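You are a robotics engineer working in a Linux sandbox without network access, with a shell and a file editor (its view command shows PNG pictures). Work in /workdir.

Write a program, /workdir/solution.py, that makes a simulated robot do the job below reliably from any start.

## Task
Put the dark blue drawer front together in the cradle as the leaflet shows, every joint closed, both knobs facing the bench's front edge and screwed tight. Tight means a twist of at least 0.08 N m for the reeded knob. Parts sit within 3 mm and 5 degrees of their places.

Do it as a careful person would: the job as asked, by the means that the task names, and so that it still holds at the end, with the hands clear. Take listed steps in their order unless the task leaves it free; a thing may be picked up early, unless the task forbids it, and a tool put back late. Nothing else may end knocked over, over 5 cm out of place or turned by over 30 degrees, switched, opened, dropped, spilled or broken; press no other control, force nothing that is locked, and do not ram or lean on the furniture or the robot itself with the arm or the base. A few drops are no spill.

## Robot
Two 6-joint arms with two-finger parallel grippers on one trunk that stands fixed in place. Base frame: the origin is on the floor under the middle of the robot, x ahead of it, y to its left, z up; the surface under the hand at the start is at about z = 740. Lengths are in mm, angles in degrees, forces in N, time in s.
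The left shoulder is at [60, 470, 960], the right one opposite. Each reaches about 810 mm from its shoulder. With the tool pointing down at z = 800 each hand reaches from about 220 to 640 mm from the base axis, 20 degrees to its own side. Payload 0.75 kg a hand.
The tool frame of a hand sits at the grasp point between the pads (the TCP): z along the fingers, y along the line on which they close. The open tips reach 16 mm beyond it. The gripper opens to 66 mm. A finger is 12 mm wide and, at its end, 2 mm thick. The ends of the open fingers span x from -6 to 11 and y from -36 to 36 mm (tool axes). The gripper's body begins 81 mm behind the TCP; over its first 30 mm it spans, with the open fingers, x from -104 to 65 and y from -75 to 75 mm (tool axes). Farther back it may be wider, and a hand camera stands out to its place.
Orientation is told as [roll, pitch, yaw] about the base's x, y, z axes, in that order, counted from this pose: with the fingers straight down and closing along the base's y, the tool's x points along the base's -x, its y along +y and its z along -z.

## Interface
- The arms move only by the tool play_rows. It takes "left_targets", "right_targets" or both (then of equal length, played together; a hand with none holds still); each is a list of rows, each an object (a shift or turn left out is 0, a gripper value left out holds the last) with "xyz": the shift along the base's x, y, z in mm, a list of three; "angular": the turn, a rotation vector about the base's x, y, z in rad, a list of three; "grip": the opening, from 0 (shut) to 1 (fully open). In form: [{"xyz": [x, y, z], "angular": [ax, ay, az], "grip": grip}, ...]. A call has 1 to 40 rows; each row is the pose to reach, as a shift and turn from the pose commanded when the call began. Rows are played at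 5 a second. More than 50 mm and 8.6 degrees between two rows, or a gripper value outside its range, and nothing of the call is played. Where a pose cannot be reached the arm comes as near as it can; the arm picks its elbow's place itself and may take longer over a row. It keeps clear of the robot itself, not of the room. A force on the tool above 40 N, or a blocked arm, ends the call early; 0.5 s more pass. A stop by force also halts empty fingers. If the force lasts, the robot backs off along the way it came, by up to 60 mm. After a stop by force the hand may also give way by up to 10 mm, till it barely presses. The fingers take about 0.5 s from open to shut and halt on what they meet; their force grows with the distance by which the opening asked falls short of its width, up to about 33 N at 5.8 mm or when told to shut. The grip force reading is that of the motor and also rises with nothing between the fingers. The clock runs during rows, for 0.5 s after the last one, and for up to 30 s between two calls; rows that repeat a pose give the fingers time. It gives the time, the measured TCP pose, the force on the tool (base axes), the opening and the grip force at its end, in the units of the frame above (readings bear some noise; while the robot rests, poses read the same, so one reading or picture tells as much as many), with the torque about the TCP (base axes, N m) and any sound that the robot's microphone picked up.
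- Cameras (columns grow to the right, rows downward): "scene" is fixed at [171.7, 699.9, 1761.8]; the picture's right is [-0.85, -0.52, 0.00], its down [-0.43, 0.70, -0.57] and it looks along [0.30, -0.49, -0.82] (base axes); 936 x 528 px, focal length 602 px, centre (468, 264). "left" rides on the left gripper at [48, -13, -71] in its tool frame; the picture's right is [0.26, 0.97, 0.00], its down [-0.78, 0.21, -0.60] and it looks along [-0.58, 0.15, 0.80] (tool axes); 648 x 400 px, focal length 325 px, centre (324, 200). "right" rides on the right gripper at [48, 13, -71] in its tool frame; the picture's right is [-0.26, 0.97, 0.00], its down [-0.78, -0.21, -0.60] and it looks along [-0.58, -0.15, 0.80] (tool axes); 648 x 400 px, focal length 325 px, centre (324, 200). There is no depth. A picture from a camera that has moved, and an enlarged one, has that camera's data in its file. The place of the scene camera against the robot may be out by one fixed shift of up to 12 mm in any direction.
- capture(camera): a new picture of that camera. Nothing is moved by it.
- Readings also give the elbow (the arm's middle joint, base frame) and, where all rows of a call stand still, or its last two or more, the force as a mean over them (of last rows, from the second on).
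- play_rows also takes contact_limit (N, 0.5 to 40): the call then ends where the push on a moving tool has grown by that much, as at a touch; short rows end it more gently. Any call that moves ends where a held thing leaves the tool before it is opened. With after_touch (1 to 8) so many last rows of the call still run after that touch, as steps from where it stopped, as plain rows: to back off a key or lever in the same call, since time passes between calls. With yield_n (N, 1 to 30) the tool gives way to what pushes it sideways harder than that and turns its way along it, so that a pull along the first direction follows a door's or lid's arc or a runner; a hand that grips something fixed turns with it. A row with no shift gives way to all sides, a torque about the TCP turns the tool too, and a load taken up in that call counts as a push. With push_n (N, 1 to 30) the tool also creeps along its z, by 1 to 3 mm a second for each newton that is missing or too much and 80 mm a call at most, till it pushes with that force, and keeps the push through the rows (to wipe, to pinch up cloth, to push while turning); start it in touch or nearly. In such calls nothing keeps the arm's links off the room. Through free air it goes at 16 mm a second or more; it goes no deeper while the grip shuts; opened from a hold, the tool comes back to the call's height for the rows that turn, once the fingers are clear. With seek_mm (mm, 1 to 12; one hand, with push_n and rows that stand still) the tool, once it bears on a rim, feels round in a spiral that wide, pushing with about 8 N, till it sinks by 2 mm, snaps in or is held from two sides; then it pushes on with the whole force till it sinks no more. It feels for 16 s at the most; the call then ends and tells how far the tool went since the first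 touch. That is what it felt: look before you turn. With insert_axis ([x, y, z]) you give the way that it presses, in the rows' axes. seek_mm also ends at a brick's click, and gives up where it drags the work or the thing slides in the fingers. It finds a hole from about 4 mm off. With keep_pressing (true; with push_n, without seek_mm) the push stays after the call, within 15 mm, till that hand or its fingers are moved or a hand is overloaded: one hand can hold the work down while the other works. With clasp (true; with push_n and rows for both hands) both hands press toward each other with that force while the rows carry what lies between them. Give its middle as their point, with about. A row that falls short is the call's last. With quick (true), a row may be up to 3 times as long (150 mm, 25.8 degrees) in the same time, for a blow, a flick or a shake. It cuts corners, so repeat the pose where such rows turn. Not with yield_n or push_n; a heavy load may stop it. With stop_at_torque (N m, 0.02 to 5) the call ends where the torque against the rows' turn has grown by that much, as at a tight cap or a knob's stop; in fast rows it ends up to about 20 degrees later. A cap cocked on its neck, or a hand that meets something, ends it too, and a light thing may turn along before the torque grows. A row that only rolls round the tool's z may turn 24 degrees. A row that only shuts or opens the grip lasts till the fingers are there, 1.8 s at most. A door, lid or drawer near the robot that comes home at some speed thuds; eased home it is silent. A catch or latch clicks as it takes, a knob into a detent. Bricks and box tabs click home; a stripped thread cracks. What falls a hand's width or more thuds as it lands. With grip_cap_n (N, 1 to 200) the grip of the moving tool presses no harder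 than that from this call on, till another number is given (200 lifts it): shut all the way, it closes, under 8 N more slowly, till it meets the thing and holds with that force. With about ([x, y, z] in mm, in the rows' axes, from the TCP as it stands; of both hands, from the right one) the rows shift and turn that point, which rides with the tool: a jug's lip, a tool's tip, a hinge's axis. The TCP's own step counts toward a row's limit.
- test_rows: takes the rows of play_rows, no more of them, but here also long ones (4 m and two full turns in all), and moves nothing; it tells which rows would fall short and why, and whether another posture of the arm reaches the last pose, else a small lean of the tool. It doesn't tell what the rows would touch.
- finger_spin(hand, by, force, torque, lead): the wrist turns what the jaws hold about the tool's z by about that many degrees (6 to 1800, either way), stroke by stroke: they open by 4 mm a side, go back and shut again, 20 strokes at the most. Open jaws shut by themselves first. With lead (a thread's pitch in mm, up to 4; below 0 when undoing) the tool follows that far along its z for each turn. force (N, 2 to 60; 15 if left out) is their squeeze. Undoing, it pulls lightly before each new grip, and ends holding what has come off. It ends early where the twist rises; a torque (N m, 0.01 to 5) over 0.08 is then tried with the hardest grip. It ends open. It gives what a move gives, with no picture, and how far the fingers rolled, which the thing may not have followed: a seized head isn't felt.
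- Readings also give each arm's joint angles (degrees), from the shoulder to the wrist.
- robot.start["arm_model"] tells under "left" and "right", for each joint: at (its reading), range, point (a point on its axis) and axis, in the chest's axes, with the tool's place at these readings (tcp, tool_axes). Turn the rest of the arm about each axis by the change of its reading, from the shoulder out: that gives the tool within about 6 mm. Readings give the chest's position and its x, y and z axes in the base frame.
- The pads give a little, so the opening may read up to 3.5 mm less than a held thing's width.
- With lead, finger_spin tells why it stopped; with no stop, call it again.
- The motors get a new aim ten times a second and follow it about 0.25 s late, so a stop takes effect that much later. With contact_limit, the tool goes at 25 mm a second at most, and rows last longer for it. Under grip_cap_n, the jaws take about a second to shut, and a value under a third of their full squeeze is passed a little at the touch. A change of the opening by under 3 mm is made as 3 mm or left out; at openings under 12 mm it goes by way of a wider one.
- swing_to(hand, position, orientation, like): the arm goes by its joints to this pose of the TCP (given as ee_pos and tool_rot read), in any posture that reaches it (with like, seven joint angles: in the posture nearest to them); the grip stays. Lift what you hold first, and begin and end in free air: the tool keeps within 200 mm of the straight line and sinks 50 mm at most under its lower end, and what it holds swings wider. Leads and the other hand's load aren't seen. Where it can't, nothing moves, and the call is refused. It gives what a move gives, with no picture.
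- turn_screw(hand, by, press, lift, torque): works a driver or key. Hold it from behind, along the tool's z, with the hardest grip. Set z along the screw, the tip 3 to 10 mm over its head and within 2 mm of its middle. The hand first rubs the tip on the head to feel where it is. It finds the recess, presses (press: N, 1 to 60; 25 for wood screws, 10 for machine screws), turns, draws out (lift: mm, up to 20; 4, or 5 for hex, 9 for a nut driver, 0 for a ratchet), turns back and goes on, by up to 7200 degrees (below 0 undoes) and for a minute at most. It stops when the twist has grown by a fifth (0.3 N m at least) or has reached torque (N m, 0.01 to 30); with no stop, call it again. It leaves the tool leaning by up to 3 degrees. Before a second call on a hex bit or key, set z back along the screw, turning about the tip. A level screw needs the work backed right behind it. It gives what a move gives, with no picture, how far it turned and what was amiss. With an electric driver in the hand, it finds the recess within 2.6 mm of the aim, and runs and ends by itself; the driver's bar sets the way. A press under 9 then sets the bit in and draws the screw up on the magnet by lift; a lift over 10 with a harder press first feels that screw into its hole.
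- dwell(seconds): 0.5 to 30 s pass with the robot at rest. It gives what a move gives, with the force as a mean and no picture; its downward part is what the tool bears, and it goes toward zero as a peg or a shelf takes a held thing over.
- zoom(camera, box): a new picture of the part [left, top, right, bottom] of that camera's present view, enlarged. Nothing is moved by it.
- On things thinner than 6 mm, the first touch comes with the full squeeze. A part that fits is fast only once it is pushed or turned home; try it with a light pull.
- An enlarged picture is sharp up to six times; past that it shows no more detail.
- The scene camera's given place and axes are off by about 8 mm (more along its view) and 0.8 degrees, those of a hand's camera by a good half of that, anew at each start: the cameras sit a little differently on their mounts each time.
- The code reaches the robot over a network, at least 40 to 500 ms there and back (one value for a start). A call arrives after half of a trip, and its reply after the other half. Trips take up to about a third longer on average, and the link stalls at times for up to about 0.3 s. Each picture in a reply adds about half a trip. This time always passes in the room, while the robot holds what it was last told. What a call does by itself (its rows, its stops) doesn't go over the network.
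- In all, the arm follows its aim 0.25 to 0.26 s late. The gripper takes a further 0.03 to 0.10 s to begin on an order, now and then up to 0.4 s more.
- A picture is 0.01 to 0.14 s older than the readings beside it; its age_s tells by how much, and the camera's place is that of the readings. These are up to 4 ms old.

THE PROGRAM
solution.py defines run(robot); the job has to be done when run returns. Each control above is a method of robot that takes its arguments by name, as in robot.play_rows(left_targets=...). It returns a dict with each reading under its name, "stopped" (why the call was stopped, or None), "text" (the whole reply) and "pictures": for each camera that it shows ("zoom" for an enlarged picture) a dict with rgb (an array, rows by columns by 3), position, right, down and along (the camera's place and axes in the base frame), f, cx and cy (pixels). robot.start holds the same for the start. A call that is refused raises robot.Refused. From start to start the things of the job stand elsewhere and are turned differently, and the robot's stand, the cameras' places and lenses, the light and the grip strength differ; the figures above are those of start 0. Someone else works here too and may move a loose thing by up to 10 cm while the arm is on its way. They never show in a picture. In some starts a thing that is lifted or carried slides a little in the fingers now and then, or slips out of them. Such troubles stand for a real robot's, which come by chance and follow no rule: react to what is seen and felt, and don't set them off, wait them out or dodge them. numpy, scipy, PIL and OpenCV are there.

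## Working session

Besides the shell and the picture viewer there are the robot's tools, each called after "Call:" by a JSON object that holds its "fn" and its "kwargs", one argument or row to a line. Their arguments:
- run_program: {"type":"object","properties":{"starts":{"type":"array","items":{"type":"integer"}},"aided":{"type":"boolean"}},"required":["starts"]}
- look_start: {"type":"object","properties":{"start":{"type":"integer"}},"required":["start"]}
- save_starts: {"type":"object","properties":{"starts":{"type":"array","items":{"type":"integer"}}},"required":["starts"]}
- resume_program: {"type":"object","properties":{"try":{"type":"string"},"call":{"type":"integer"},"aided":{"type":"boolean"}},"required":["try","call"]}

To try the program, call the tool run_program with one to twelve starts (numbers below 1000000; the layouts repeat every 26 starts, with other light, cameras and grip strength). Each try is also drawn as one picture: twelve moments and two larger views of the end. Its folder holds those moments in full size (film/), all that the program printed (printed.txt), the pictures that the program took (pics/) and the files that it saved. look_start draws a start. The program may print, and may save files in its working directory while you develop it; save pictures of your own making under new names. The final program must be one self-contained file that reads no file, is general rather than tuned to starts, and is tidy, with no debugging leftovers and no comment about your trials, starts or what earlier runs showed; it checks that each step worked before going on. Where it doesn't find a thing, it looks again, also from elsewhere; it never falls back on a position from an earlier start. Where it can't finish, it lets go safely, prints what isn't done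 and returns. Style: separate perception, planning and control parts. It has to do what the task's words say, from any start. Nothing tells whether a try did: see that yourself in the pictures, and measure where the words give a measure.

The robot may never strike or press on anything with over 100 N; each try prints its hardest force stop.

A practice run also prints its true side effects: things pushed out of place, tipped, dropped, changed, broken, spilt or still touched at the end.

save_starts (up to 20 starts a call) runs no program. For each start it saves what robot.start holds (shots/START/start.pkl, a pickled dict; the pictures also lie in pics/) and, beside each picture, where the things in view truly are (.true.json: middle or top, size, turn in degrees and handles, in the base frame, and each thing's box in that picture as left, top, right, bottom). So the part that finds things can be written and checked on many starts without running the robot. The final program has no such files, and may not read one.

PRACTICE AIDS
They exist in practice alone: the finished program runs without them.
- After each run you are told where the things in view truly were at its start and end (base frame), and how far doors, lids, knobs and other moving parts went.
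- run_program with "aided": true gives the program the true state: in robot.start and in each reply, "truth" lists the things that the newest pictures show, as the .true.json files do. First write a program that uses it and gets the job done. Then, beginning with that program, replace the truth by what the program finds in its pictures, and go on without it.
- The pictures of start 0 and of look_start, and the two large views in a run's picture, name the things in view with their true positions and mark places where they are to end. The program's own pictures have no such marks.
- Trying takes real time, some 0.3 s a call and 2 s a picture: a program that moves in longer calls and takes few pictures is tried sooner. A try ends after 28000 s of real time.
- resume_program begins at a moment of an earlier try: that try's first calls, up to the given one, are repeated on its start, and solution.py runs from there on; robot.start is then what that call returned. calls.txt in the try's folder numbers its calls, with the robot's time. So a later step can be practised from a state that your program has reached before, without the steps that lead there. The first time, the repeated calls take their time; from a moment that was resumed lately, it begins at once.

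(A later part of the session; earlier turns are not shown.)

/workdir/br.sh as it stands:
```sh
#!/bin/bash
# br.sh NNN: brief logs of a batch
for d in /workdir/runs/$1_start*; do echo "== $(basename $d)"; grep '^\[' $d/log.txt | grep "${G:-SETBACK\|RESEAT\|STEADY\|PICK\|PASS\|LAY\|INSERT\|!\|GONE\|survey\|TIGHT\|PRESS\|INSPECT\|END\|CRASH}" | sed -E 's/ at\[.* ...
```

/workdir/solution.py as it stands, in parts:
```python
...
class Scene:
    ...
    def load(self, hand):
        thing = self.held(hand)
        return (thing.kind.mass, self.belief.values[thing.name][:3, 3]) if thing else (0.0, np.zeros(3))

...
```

View /tmp/a.png

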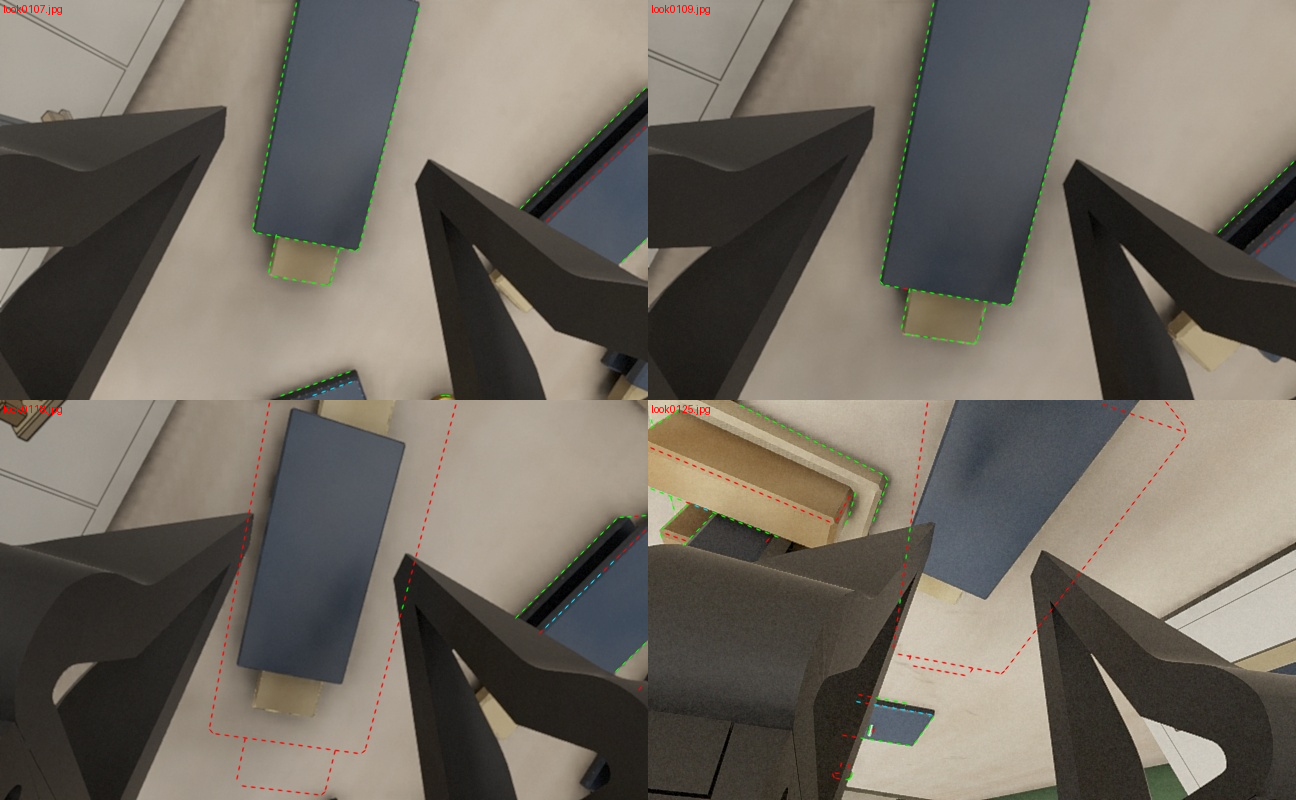

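```bash
cd /workdir; G="INSPECT\|TRUE\|RESEAT" W=330 ./br.sh 020 | grep -v "^==.*start\(6\|7\|11\|17\)$" | cut -c1-300
```

```text
== 020_start0
[544 751] INSPECT [] [-0.3 -0.5 -0.1] [ 4.2 -1.1  0.6] [-0.5 -1.   0.3] [-0.6 -0.9  0.6] [-0.1  0.2 -0.3] [-0.2 -1.9 -0.9] [-0.7 -1.   0.4] [-0.3 -2.  -1.1]
[544 751]   TRUE [('kn', 453, 167, 846), ('kn', 459, -138, 754), ('mu', 472, 89, 847), ('pa', 465, 10, 846), ('pa', 465, 167, 846), ('ra', 471, 89, 774), ('ra', 471, 89, 920), ('st', 471, 247, 847), ('st', 472, -68, 847)]
[758 1057] INSPECT [] [-0.5  0.7 -0.6] [-1.   1.2 -0.9] [-1.4  0.2  0.2] [-0.8  0.5  1.3] [-1.   2.7 -0.8] [-1.5  0.5 -0.6] [-0.5  0.5  0.1] [-1.3  1.1 -1. ] [-1.4  1.6 -0.4]
[758 1057]   TRUE [('kn', 453, 14, 846), ('kn', 453, 171, 846), ('mu', 472, 91, 847), ('pa', 465, 14, 846), ('pa', 465, 171, 846), ('ra', 471, 91, 774), ('ra', 471, 91, 920), ('st', 471, 249, 847), ('st', 472, -66, 847)]
== 020_start1
[533 755] INSPECT [] [ 0.6 -0.8 -0.4] [ 2.2  0.1 -0.4] [ 0.3 -0.6  0.3] [ 0.4 -1.  -0.3] [ 1.2  1.3 -1.4] [ 0.   0.2 -0.9] [-0.3 -0.3 -0. ] [ 0.   0.1 -2. ]
[533 755]   TRUE [('kn', 424, -332, 754), ('kn', 453, 169, 846), ('mu', 472, 90, 847), ('pa', 465, 169, 846), ('pa', 466, 11, 846), ('ra', 471, 89, 920), ('ra', 472, 89, 774), ('st', 471, 247, 847), ('st', 472, -68, 847)]
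[716 1034] INSPECT [] [ 0.2 -0.9 -0. ] [ 0.9 -0.9  0.9] [-0.4 -1.1 -0.4] [-0.7 -0.6  0.2] [ 0.7  0.4 -0.8] [-0.1  0.  -1.6] [-0.5 -1.6  0.5] [-0.2 -1.4 -1.6] [-0.4 -1.6 -0.8]
[716 1034]   TRUE [('kn', 453, 10, 846), ('kn', 454, 167, 846), ('mu', 472, 89, 847), ('pa', 466, 10, 846), ('pa', 466, 167, 846), ('ra', 472, 88, 920), ('ra', 472, 89, 774), ('st', 472, -69, 847), ('st', 472, 246, 847)]
== 020_start12
[578 802] INSPECT [] [ 0.   0.6 -1.3] [ 1.   1.5 -0.9] [ 0.1  1.  -0.9] [ 0.   0.9 -0.8] [ 1.5  0.7 -2.4] [ 0.1  0.3 -1.7] [-0.1  0.7  0.3] [ 0.   2.  -1.4]
[578 802]   TRUE [('kn', 453, -87, 846), ('kn', 491, 447, 754), ('mu', 472, -9, 847), ('pa', 465, -87, 846), ('pa', 465, 70, 846), ('ra', 471, -9, 774), ('ra', 472, -9, 920), ('st', 472, -167, 847), ('st', 472, 148, 847)]
[741 1047] INSPECT ['top rail'] [-0.3 -0.6 -0. ] [-0.4 -0.6  0.7] [-1.7 -1.  -0.4] [-1.5 -0.6  0.9] [-0.9 -0.6  0.1] [-1.8 -1.9 -0.8] [-3.3 -0.7  0.3] [-2.1 -0.4 -0.8] [-1.7 -1.  -0.9]
[741 1047]   TRUE [('kn', 451, -89, 845), ('kn', 451, 68, 845), ('mu', 470, -11, 847), ('pa', 464, -89, 846), ('pa', 464, 68, 846), ('ra', 468, -11, 920), ('ra', 471, -11, 774), ('st', 470, -168, 847), ('st', 470, 147, 847)]
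[742 1048] RESEAT top rail
[782 1092] INSPECT ['top rail', 'right knob'] [-0.5 -0.5 -0.2] [-2.7 -0.3  0. ] [-2.9 -0.7  0.3] [-2.2 -0.1 -0.1] [-1.5 -0.4 -0. ] [-2.4 -1.6 -1. ] [-4.8  0.1  0.6] [-2.4 -0.5 -0.7] [-2.  -0.6 -1.3]
[782 1092]   TRUE [('kn', 451, -89, 845), ('kn', 451, 68, 845), ('mu', 469, -10, 847), ('pa', 463, -89, 846), ('pa', 463, 68, 846), ('ra', 467, -10, 920), ('ra', 471, -11, 774), ('st', 469, -168, 847), ('st', 469, 147, 847)]
[783 1093] RESEAT top rail
[823 1144] INSPECT [] [-0.5 -0.5 -0.1] [-1.8  0.1  0.3] [-1.8 -0.2  0.2] [-1.5  0.4 -0.3] [-0.9 -0.8  0.1] [-1.8 -2.  -0.4] [-2.9  0.1  0.5] [-1.9 -1.5 -0.5] [-1.8 -1.4 -0.2]
[823 1144]   TRUE [('kn', 451, -90, 846), ('kn', 451, 68, 846), ('mu', 470, -10, 847), ('pa', 464, -90, 846), ('pa', 464, 68, 846), ('ra', 468, -10, 920), ('ra', 471, -11, 774), ('st', 470, -168, 847), ('st', 470, 147, 847)]
== 020_start2
[637 881] INSPECT [] [ 0.   0.7 -1. ] [-0.4  1.2 -0.8] [-0.5  0.7  0.1] [0.6 1.7 0.1] [-0.4  2.5 -1.4] [-0.   0.4 -0.9] [-0.6  0.6  0. ] [-0.7  1.9 -0.8]
[637 881]   TRUE [('kn', 422, 434, 754), ('kn', 453, -87, 846), ('mu', 472, -9, 847), ('pa', 465, -87, 846), ('pa', 466, 71, 846), ('ra', 471, -9, 920), ('ra', 472, -9, 774), ('st', 471, -166, 847), ('st', 472, 149, 847)]
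[752 1080] INSPECT [] [-0.6 -0.6 -0.4] [-0.2 -1.   1. ] [-2.1 -1.2 -0.3] [-2.  -0.3  1.1] [-0.9  0.6  0.1] [-1.6 -1.6 -1.8] [-2.8 -0.9 -0.1] [-1.8 -1.6 -1. ] [-1.7 -0.2 -2.8]
[752 1080]   TRUE [('kn', 451, -90, 846), ('kn', 452, 67, 846), ('mu', 470, -11, 847), ('pa', 464, -90, 846), ('pa', 464, 67, 846), ('ra', 469, -11, 920), ('ra', 471, -11, 774), ('st', 470, -168, 847), ('st', 470, 146, 847)]
== 020_start3
[530 838] INSPECT ['top rail'] [-0.9 -0.1 -0.4] [-3.2 -1.2  1.1] [-2.9 -0.7  0. ] [-3.4 -1.  -0. ] [-3.   0.6 -0.4] [-2.6 -0.9 -0.8] [-7.2 -0.9  1. ] [-4.3 -0.3 -0.3]
[530 838]   TRUE [('kn', 431, -416, 754), ('kn', 451, 169, 845), ('mu', 469, 89, 847), ('pa', 463, 169, 846), ('pa', 464, 11, 846), ('ra', 467, 89, 920), ('ra', 471, 89, 774), ('st', 469, 247, 847), ('st', 470, -68, 847)]
[531 840] RESEAT top rail
[562 879] RESEAT top rail
[604 927] INSPECT [] [-0.9 -0.6 -0.7] [-1.4 -0.4 -0.4] [-1.9 -0.7  0.5] [-1.6 -0.4 -1.1] [-0.9  0.7 -0.9] [-1.4 -0.2 -1. ] [-2.3 -0.5  0.2] [-1.8  0.1 -0.6]
[604 927]   TRUE [('kn', 431, -416, 754), ('kn', 453, 169, 846), ('mu', 471, 90, 847), ('pa', 465, 12, 846), ('pa', 465, 169, 846), ('ra', 471, 90, 774), ('ra', 471, 90, 920), ('st', 471, -68, 847), ('st', 471, 247, 847)]
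[757 1186] INSPECT ['left panel', 'top rail', 'left knob'] [-0.4  0.5 -0.9] [-3.4  1.  -0.8] [-3.5  1.  -0.4] [-3.2  0.2 -0.7] [-2.7  1.6 -1.4] [-3.1  1.4 -1. ] [-6.1  0.7  0.2] [-3.2  0.8 -1.6] [-3.6  0.9 -1.2]
[757 1186]   TRUE [('kn', 450, 13, 845), ('kn', 450, 171, 845), ('mu', 469, 91, 847), ('pa', 463, 13, 846), ('pa', 463, 171, 846), ('ra', 467, 91, 920), ('ra', 471, 91, 775), ('st', 469, -67, 847), ('st', 469, 249, 847)]
[758 1188] RESEAT top rail
[790 1234] INSPECT ['left stile', 'left panel', 'top rail', 'left knob'] [-1.   0.8 -0. ] [-3.9  1.2  0.3] [-3.3  0.7 -0.2] [-3.3  0.7  1.1] [-3.1  2.1 -0.1] [-3.   1.6 -0.4] [-6.   0.7  0.2] [-3.5  1.7 -0.1] [-3.2  1.1 -0.8]
[790 1234]   TRUE [('kn', 451, 12, 845), ('kn', 451, 170, 845), ('mu', 469, 91, 847), ('pa', 463, 13, 846), ('pa', 463, 170, 846), ('ra', 467, 90, 920), ('ra', 471, 91, 774), ('st', 469, -67, 847), ('st', 469, 248, 847)]
[791 1236] RESEAT top rail
[822 1277] INSPECT ['left panel', 'top rail', 'left knob'] [-1.2  0.2  0.4] [-2.9  0.3 -0.9] [-3.1  0.6  0.8] [-3.4  0.7  1.6] [-2.9  1.8 -0.1] [-3.3  1.4  0.3] [-5.8  0.7  0.1] [-3.   1.4 -0.2] [-3.5  0.9 -0.3]
[822 1277]   TRUE [('kn', 451, 12, 845), ('kn', 451, 170, 845), ('mu', 469, 91, 847), ('pa', 463, 12, 846), ('pa', 463, 170, 846), ('ra', 467, 91, 920), ('ra', 471, 91, 774), ('st', 469, -67, 847), ('st', 469, 248, 847)]
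[823 1279] RESEAT top rail
[853 1319] INSPECT ['left panel', 'top rail', 'left knob', 'right knob'] [-1.3  0.4  0.6] [-3.5  0.4 -0.9] [-3.1  1.   0.3] [-3.2  1.   2.1] [-3.2  1.5  0. ] [-3.1  1.4 -0.2] [-6.4  0.7  0.5] [-3.3  1.  -0.5] [-3.   1.1 -1.2]
[853 1319]   TRUE [('kn', 450, 12, 845), ('kn', 450, 170, 845), ('mu', 469, 91, 847), ('pa', 463, 12, 846), ('pa', 463, 170, 846), ('ra', 466, 90, 920), ('ra', 471, 91, 775), ('st', 469, -67, 847), ('st', 469, 248, 847)]
[854 1321] RESEAT top rail
[881 1355] RESEAT top rail
== 020_start4
[575 840] INSPECT [] [ 0.1  1.  -0.1] [-0.1  1.6  0.4] [0.5 1.3 0.3] [-0.2  0.8  0. ] [ 1.6  0.6 -1.4] [ 1.2 -0.3 -0.5] [-0.5  1.3  0.4] [-0.2  2.5 -1. ]
[575 840]   TRUE [('kn', 316, 431, 754), ('kn', 453, -137, 846), ('mu', 472, -59, 847), ('pa', 465, -137, 846), ('pa', 465, 21, 846), ('ra', 471, -59, 774), ('ra', 472, -58, 920), ('st', 472, -216, 847), ('st', 472, 99, 847)]
[750 1118] INSPECT [] [-0.5  0.3  0.1] [-0.9  0.4  0.3] [-0.6  0.6  0.7] [-1.   0.4  0.5] [-0.4 -0.9 -0.2] [-0.3 -1.3 -0.3] [-2.1  0.8 -0.5] [-1.3  1.  -1.2] [-1.5  1.1 -1.1]
[750 1118]   TRUE [('kn', 452, -137, 846), ('kn', 452, 20, 846), ('mu', 471, -59, 847), ('pa', 465, -137, 846), ('pa', 465, 20, 846), ('ra', 470, -59, 920), ('ra', 471, -59, 774), ('st', 471, -217, 847), ('st', 471, 98, 847)]
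== 020_start5
[498 750] INSPECT [] [-0.5 -0.5 -0.1] [ 0.1 -0.9  0.5] [-0.1 -0.9  0.3] [-1.  -0.4  0.4] [ 1.4 -0.7 -0.9] [ 0.1 -1.5 -0.9] [-0.6 -0.7 -0.1] [-0.4 -2.  -1.5]
[498 750]   TRUE [('kn', 453, 167, 846), ('mu', 472, 89, 847), ('pa', 465, 167, 846), ('pa', 466, 9, 846), ('ra', 471, 89, 774), ('ra', 471, 89, 920), ('st', 472, -69, 847), ('st', 472, 246, 847)]
[677 1055] INSPECT [] [-0.2 -0.1 -0. ] [-0.6 -0.1  0.6] [-0.3  0.2  0.2] [-0.2  0.2  0.7] [ 0.9  0.3 -1.4] [-0.2  0.1 -0.6] [-1.  -0.4 -0. ] [-1.1 -0.4 -2.9] [-0.5  1.1 -1.4]
[677 1055]   TRUE [('kn', 452, 13, 846), ('kn', 452, 171, 846), ('mu', 471, 91, 847), ('pa', 465, 13, 846), ('pa', 465, 171, 846), ('ra', 470, 91, 920), ('ra', 471, 91, 774), ('st', 471, -66, 847), ('st', 471, 249, 847)]
== 020_start8
[629 825] INSPECT [] [-0.2  0.3 -0.3] [-0.4  0.4 -0.2] [1.  0.5 0.8] [-1.   0.3  0.4] [-0.3 -0.8 -1.2] [ 0.2 -2.4 -0.9] [-0.4  1.   0.1] [-0.8  0.1 -0.9]
[629 825]   TRUE [('kn', 318, 354, 754), ('kn', 453, -139, 846), ('mu', 471, -59, 847), ('pa', 465, -139, 846), ('pa', 465, 19, 846), ('ra', 471, -59, 774), ('ra', 471, -59, 920), ('st', 471, 99, 847), ('st', 472, -216, 847)]
[805 1095] INSPECT [] [ 0.2  0.1 -0.1] [-1.  -0.3  0.2] [-0.6  0.5  0.8] [-0.3  0.3  0.6] [-1.6 -0.7 -0.8] [-0.6 -2.2 -0.8] [-2.5  0.4  0.4] [-1.5 -0.2 -1.3] [-1.4  0.7 -1.1]
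[805 1095]   TRUE [('kn', 452, -138, 846), ('kn', 452, 20, 846), ('mu', 470, -59, 847), ('pa', 464, -138, 846), ('pa', 464, 20, 846), ('ra', 469, -59, 920), ('ra', 471, -59, 774), ('st', 470, 98, 847), ('st', 471, -216, 847)]
```

```bash
cd /workdir; ls runs/020_start3 | grep -v "^look\|^state\|^survey"; ls runs/020_start3/pics | tail -5; cat exp/t2.py; for s in 3 12; do echo == $s; grep -v "twist\|checkpoint" runs/020_start$s/log.txt | tail -42 | cut -c1-210; done
```

```text
calls.txt
film
film.png
log.txt
pics
printed.txt
solution.py
961_right.png
965_left.json
965_left.png
966_right.json
966_right.png
import sys; sys.path.insert(0,'/workdir/exp')
from off import *
d=sys.argv[1]; a,b=map(int,sys.argv[2:4])
for f in sorted(glob.glob(f'runs/{d}/look*.pkl')):
    n=int(f[-8:-4])
    if not a<=n<=b: continue
    S,V,X=load(f); S.track(V,X); C=inverse(S.pose(S.cradle))
    o=[]
    for t in S.things:
        if t.kind in (RAIL,STILE,MUNTIN):
            T=C@S.pose(t); o.append('%s%s x%.1f y%.1f z%.1f l%.1f'%(t.kind.name[:2],'*' if t.holder else '',*T[:3,3],np.degrees(np.arcsin(T[0,2]*np.sign(T[2,2])))))
    print(n,' | '.join(o))
== 3
[834 1292]   PUSH top rail 5
[834 1292]     lift -2.3..1.9 aside 1.2 [ 0.4 -0.2 -0.2] rot [ 0.7 -0.  -0.2] lean -2.5 F [-3.  3.  3.]
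[835 1294]     lift -0.8..0.4 aside 1.0 [ 0.4 -0.  -0.2] rot [ 0.2  0.4 -0.2] lean -2.5 F [ 7. -8.  8.]
[837 1294]     look rail 37 d0.4/0.6 109/120 94/98   ERR [-0.3  0.2 -0.2]
[837 1294]     lift -2.5..2.4 aside 1.8 [ 0.9 -0.4 -0. ] rot [ 0.8  0.6 -0.3] lean -2.7 F [ 7. -8.  8.]
[843 1299]     look rail 37 d0.7/0.6 113/126 97/100   ERR [-0.4  1.  -1.3]
[848 1304]     look rail 37 d1.1/1.0 102/117 112/115   ERR [ 1.5 10.  -0.1]
[848 1304]     lift -2.3..2.3 aside 0.8 [ 0.2 -0.1  0. ] rot [ 0.7 -0.1 -0.2] lean -2.3 F 
[853 1319]     look rail 37 d0.5/0.2 209/224 62/64   ERR [ 0.8  9.7 -0.1]
[853 1319]     lift 0.2..1.0 aside 0.7 [-1.3  0.4  0.6] rot [-0.  -1.9  0. ] lean -0.0 F 
[853 1319]     lift -1.6..1.7 aside 0.3 [ 0.1 -0.3  0. ] rot [ 0.5 -0.4  0. ] lean -2.5 F 
[853 1319] INSPECT ['left panel', 'top rail', 'left knob', 'right knob'] [-1.3  0.4  0.6] [-3.5  0.4 -0.9] [-3.1  1.   0.3] [-3.2  1.   2.1] [-3.2  1.5  0. ] [-3.1  1.4 -0.2] [-6.4  0.7  0.5] [-3.3  1.  -0.5] [
[853 1319]   TRUE [('kn', 450, 12, 845), ('kn', 450, 170, 845), ('mu', 469, 91, 847), ('pa', 463, 12, 846), ('pa', 463, 170, 846), ('ra', 466, 90, 920), ('ra', 471, 91, 775), ('st', 469, -67, 847), ('st', 469, 
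[854 1321] RESEAT top rail
[858 1335]     look rail 37 d0.6/0.4 54/71 94/95   ERR [ 1.3  9.3 -0.3]
[861 1337]     look rail 37 d0.8/0.4 48/59 94/96   ERR [1.7 9.  0.2]
[865 1340]     look rail 37 d1.0/0.7 36/43 81/81   ERR [0.2 0.1 0.9]
[865 1340]     lift -0.8..2.4 aside 2.9 [ 1.1 -1.4  0.8] rot [-0.5  0.2  0.5] lean -2.7 F [-1.  1.  6.]
[865 1340]   PUSH top rail 5
[865 1340]     lift -0.8..2.4 aside 2.9 [ 1.1 -1.4  0.8] rot [-0.5  0.2  0.5] lean -2.7 F [-1.  1.  6.]
[866 1342]     lift -0.8..2.4 aside 1.9 [ 0.6 -0.9  0.8] rot [-0.5  0.   0.3] lean -2.7 F [ 6. -8. 10.]
[868 1342]     look rail 37 d0.2/0.3 37/42 80/80   ERR [ 0.8 -0.4  1.1]
[868 1342]     lift -0.3..2.4 aside 2.9 [ 1.4 -0.9  1. ] rot [-0.4  0.   0.4] lean -3.0 F [ 6. -8. 10.]
[875 1348]     look rail 37 d0.2/0.7 29/35 80/80   ERR [ 0.6 -0.8  0.2]
[880 1353]     look rail 37 d4.4/1.6 34/39 91/93   ERR [ 0.6 10.1 -2.2]
[880 1353]     lift -4.1..0.0 aside 7.5 [ 7.5  1.  -2.1] rot [ 0.5  3.2 -0.3] lean -4.6 F 
[880 1353] SETBACK Setback("the top rail isn't home") ['reseat', 'fit', 'check_home']
[881 1355] RESEAT top rail
[885 1359]     look rail 37 d0.9/0.3 113/140 84/86   ERR [ 0.7  9.9 -2.6]
[888 1361]     look rail 37 d1.2/0.2 101/137 84/84   ERR [ 0.9  9.4 -1.4]
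[894 1367]     look rail 37 d1.4/1.5 106/121 70/71   ERR [-0.3 -0.3 -0.8]
[894 1367]     lift -1.5..1.2 aside 8.1 [ 6.7 -1.1 -0.2] rot [ 0.2  4.  -0.9] lean -3.8 F [ 5. -3. -0.]
[894 1367]   PUSH top rail 5
[894 1367]     lift -1.5..1.2 aside 8.1 [ 6.7 -1.1 -0.2] rot [ 0.2  4.  -0.9] lean -3.8 F [ 5. -3. -0.]
[895 1369]     lift -0.2..2.1 aside 2.3 [-1.4 -0.6  1. ] rot [-0.4 -0.2 -0.3] lean -3.8 F [10. -7. 15.]
[897 1369]     look rail 37 d0.5/0.4 113/121 69/71   ERR [-0.3 -0.7  0.6]
[897 1369]     lift 0.2..1.3 aside 1.3 [ 0.7 -1.   0.7] rot [-0.2  0.5  0.1] lean -4.4 F [10. -7. 15.]
[904 1375]     look rail 37 d1.0/0.6 100/129 74/74   ERR [ 1.1 -1.8 -0.3]
[909 1380]     look rail 37 d4.2/2.2 113/134 83/85   ERR [ 0.7  8.7 -1.7]
[909 1380]     lift -2.2..-1.0 aside 5.5 [ 3.6 -0.5 -1.6] rot [-0.1  1.8 -0.8] lean -2.7 F 
[909 1380] SETBACK Setback("the top rail isn't home") ['reseat', 'fit', 'check_home']
[911 1391] END Not done: top rail
== 12
[741 1047]     lift -1.2..1.2 aside 0.4 [-0.4  0.2 -0. ] rot [-0.4 -0.3 -0. ] lean -1.3 F 
[741 1047] INSPECT ['top rail'] [-0.3 -0.6 -0. ] [-0.4 -0.6  0.7] [-1.7 -1.  -0.4] [-1.5 -0.6  0.9] [-0.9 -0.6  0.1] [-1.8 -1.9 -0.8] [-3.3 -0.7  0.3] [-2.1 -0.4 -0.8] [-1.7 -1.  -0.9]
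[741 1047]   TRUE [('kn', 451, -89, 845), ('kn', 451, 68, 845), ('mu', 470, -11, 847), ('pa', 464, -89, 846), ('pa', 464, 68, 846), ('ra', 468, -11, 920), ('ra', 471, -11, 774), ('st', 470, -168, 847), ('st', 4
[742 1048] RESEAT top rail
[746 1056]     look rail 9 d0.7/0.2 115/120 94/96   ERR [ 7.9 -2.7 -0.4]
[749 1058]     look rail 9 d0.2/0.2 119/124 90/95   ERR [ 7.9 -2.7 -0.4]
[755 1063]     look rail 9 d0.7/0.6 120/125 80/82   ERR [-0.7 -0.2  0. ]
[755 1063]     lift 0.2..0.9 aside 1.4 [-0.9 -0.   0.5] rot [-0.  -1.7  0.4] lean -1.0 F [10.  8. -0.]
[755 1063]   PUSH top rail 5
[755 1063]     lift 0.2..0.9 aside 1.4 [-0.9 -0.   0.5] rot [-0.  -1.7  0.4] lean -1.0 F [10.  8. -0.]
[756 1064]     lift -0.8..1.3 aside 1.8 [-0.7 -1.1  0.3] rot [-0.3 -0.5  0.3] lean -1.0 F [ 2.  4. 11.]
[758 1064]     look rail 9 d0.2/0.5 119/125 81/82   ERR [-0.3 -0.6  0.8]
[758 1064]     lift 0.0..0.5 aside 2.2 [-0.7 -1.4  0.3] rot [-0.  -1.1  0.4] lean -0.8 F [ 2.  4. 11.]
[765 1070]     look rail 9 d0.4/0.4 129/134 82/82   ERR [-1.  -0.4  0.4]
[772 1075]     look rail 9 d0.2/0.2 122/131 80/81   ERR [-0.2  0.2  0.2]
[777 1081]     look rail 9 d2.5/1.7 117/122 116/116   ERR [ 7.5 -3.  -0.3]
[777 1081]     lift -0.2..0.6 aside 1.1 [0.4 0.1 0.2] rot [ 0.1 -0.4 -0.2] lean -2.0 F 
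[782 1092]     look rail 9 d1.0/1.0 206/215 59/59   ERR [ 7.2 -2.9  0.2]
[782 1092]     lift -0.6..0.2 aside 0.6 [-0.5 -0.5 -0.2] rot [ 0.  -1.7 -0. ] lean 0.0 F 
[782 1092]     lift 0.4..0.8 aside 1.6 [0.7 0.3 0.6] rot [-0.  -1.  -0.1] lean -2.3 F 
[782 1092] INSPECT ['top rail', 'right knob'] [-0.5 -0.5 -0.2] [-2.7 -0.3  0. ] [-2.9 -0.7  0.3] [-2.2 -0.1 -0.1] [-1.5 -0.4 -0. ] [-2.4 -1.6 -1. ] [-4.8  0.1  0.6] [-2.4 -0.5 -0.7] [-2.  -0.6 -1.3]
[782 1092]   TRUE [('kn', 451, -89, 845), ('kn', 451, 68, 845), ('mu', 469, -10, 847), ('pa', 463, -89, 846), ('pa', 463, 68, 846), ('ra', 467, -10, 920), ('ra', 471, -11, 774), ('st', 469, -168, 847), ('st', 4
[783 1093] RESEAT top rail
[788 1110]     look rail 9 d0.4/0.2 47/53 81/82   ERR [ 7.4 -2.9  0.2]
[791 1112]     look rail 9 d0.7/0.2 56/60 83/86   ERR [ 7.  -3.   0.5]
[796 1116]     look rail 9 d0.1/0.1 60/63 79/79   ERR [-0.5 -0.3 -0. ]
[796 1116]     lift 0.3..1.6 aside 1.1 [ 0.3 -0.1  0.9] rot [ 0.1 -1.3 -0.1] lean -2.1 F [-13. -10.  -0.]
[796 1116]   PUSH top rail 5
[796 1116]     lift 0.3..1.6 aside 1.1 [ 0.3 -0.1  0.9] rot [ 0.1 -1.3 -0.1] lean -2.1 F [-13. -10.  -0.]
[797 1118]     lift -0.8..2.3 aside 1.6 [ 0.9 -1.   0.7] rot [-0.5 -0.2 -0. ] lean -2.1 F [-12.  -8.   4.]
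[799 1118]     look rail 9 d0.1/0.7 57/61 80/80   ERR [-1.1 -0.1 -0.1]
[799 1118]     lift 0.3..1.5 aside 1.2 [ 0.  -0.9  0.9] rot [ 0.1 -0.8 -0.1] lean -1.9 F [-12.  -8.   4.]
[807 1124]     look rail 9 d0.9/0.4 73/75 46/46   ERR [-1.6  0.9  0.4]
[813 1128]     look rail 9 d0.2/0.2 63/66 42/42   ERR [-0.9  0.2  0.4]
[818 1133]     look rail 9 d0.7/2.2 55/61 85/90   ERR [ 8.6 -2.6 -0.3]
[818 1133]     lift -0.8..1.6 aside 1.2 [0.2 0.1 0.3] rot [ 0.3 -1.9 -0.1] lean -1.2 F 
[823 1144]     look rail 9 d0.6/1.2 299/315 44/44   ERR [ 8.1 -2.7  0.1]
[823 1144]     lift -0.5..0.3 aside 0.5 [-0.5 -0.5 -0.1] rot [ 0.  -1.3 -0. ] lean 0.0 F 
[823 1144]     lift 0.1..0.8 aside 0.6 [ 0.1 -0.3  0.5] rot [ 0.1 -0.9 -0. ] lean -1.0 F 
[823 1144] INSPECT [] [-0.5 -0.5 -0.1] [-1.8  0.1  0.3] [-1.8 -0.2  0.2] [-1.5  0.4 -0.3] [-0.9 -0.8  0.1] [-1.8 -2.  -0.4] [-2.9  0.1  0.5] [-1.9 -1.5 -0.5] [-1.8 -1.4 -0.2]
[823 1144]   TRUE [('kn', 451, -90, 846), ('kn', 451, 68, 846), ('mu', 470, -10, 847), ('pa', 464, -90, 846), ('pa', 464, 68, 846), ('ra', 468, -10, 920), ('ra', 471, -11, 774), ('st', 470, -168, 847), ('st', 4
[826 1154] END The drawer front is done.
```

```bash
cd /workdir; python3 -c "
import json,glob
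f=sorted(glob.glob('shots/3/pics/*.true.json'))[0]
d=json.load(open(f)); print(d.keys()); [print(t) for t in d['things'][:5]]"; ls runs/020_start3/state* | tail -12; ls runs | tail -40 | tr '\n' ' '; for d in runs/01[0-7]*; do echo $d $(stat -c %y $d/solution.py | cut -c6-19) $(stat -c %y $d/calls.txt | cut -c12-19) $(wc -l < $d/calls.txt); done | tail -20
```

```text
dict_keys(['time_s', 'things'])
{'name': 'frame rail', 'centre': [417.0, 59.0, 762.0], 'size': [360.0, 20.0, 45.0], 'yaw': -89.0, 'tilt': 0, 'foot_top_z': [740.0, 785.0], 'box': [0, 0, 278, 78]}
{'name': 'frame rail', 'centre': [340.0, 62.0, 750.0], 'size': [360.0, 20.0, 45.0], 'yaw': -96.0, 'tilt': 90, 'foot_top_z': [740.0, 760.0], 'box': [219, 0, 289, 26]}
{'name': 'frame stile', 'centre': [311.0, 400.0, 750.0], 'size': [45.0, 20.0, 140.0], 'yaw': -5.0, 'tilt': 90, 'foot_top_z': [740.0, 760.0], 'box': [407, 0, 540, 43]}
{'name': 'frame muntin', 'centre': [395.0, 405.0, 750.0], 'size': [45.0, 20.0, 140.0], 'yaw': -2.0, 'tilt': 90, 'foot_top_z': [740.0, 760.0], 'box': [367, 49, 494, 121]}
{'name': 'frame stile', 'centre': [507.0, 419.0, 750.0], 'size': [45.0, 20.0, 140.0], 'yaw': -24.0, 'tilt': 90, 'foot_top_z': [740.0, 760.0], 'box': [355, 133, 439, 209]}
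runs/020_start3/state0600_t915.10.pkl
runs/020_start3/state0605_t929.20.pkl
runs/020_start3/state0639_t986.10.pkl
runs/020_start3/state0753_t1176.40.pkl
runs/020_start3/state0758_t1188.10.pkl
runs/020_start3/state0786_t1224.80.pkl
runs/020_start3/state0791_t1235.90.pkl
runs/020_start3/state0818_t1268.00.pkl
runs/020_start3/state0823_t1278.60.pkl
runs/020_start3/state0849_t1305.90.pkl
runs/020_start3/state0854_t1320.70.pkl
runs/020_start3/state0881_t1354.60.pkl
011_start3 011_start5 011_start7 011_start8 012_start3 012_start5 012_start7 012_start8 013_start7 014_start7 015_start7 016_start0 017_start7 018_start0 018_start1 018_start10 018_start12 018_start13 018_start17 018_start2 018_start20 018_start23 018_start4 018_start6 018_start9 019_start10 019_start13 019_start9 020_start0 020_start1 020_start11 020_start12 020_start17 020_start2 020_start3 020_start4 020_start5 020_start6 020_start7 020_start8 runs/010_start20 12-28 11:03:48 00:00:00 19
runs/010_start3 12-28 11:03:46 00:00:00 48
runs/011_start3 12-28 11:12:22 00:00:00 58
runs/011_start5 12-28 11:12:20 00:00:00 162
runs/011_start7 12-28 11:12:21 00:00:00 47
runs/011_start8 12-28 11:12:22 00:00:00 31
runs/012_start3 12-28 11:39:54 00:00:00 704
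runs/012_start5 12-28 11:39:49 00:00:00 345
runs/012_start7 12-28 11:39:54 00:00:00 316
runs/012_start8 12-28 11:39:53 00:00:00 226
runs/013_start7 12-28 13:26:49 00:00:00 355
runs/014_start7 12-28 14:30:53 00:00:00 417
runs/015_start7 12-28 14:44:53 00:00:00 410
runs/016_start0 12-28 15:04:56 00:00:00 6
runs/017_start7 12-28 15:19:08 00:00:00 496
```

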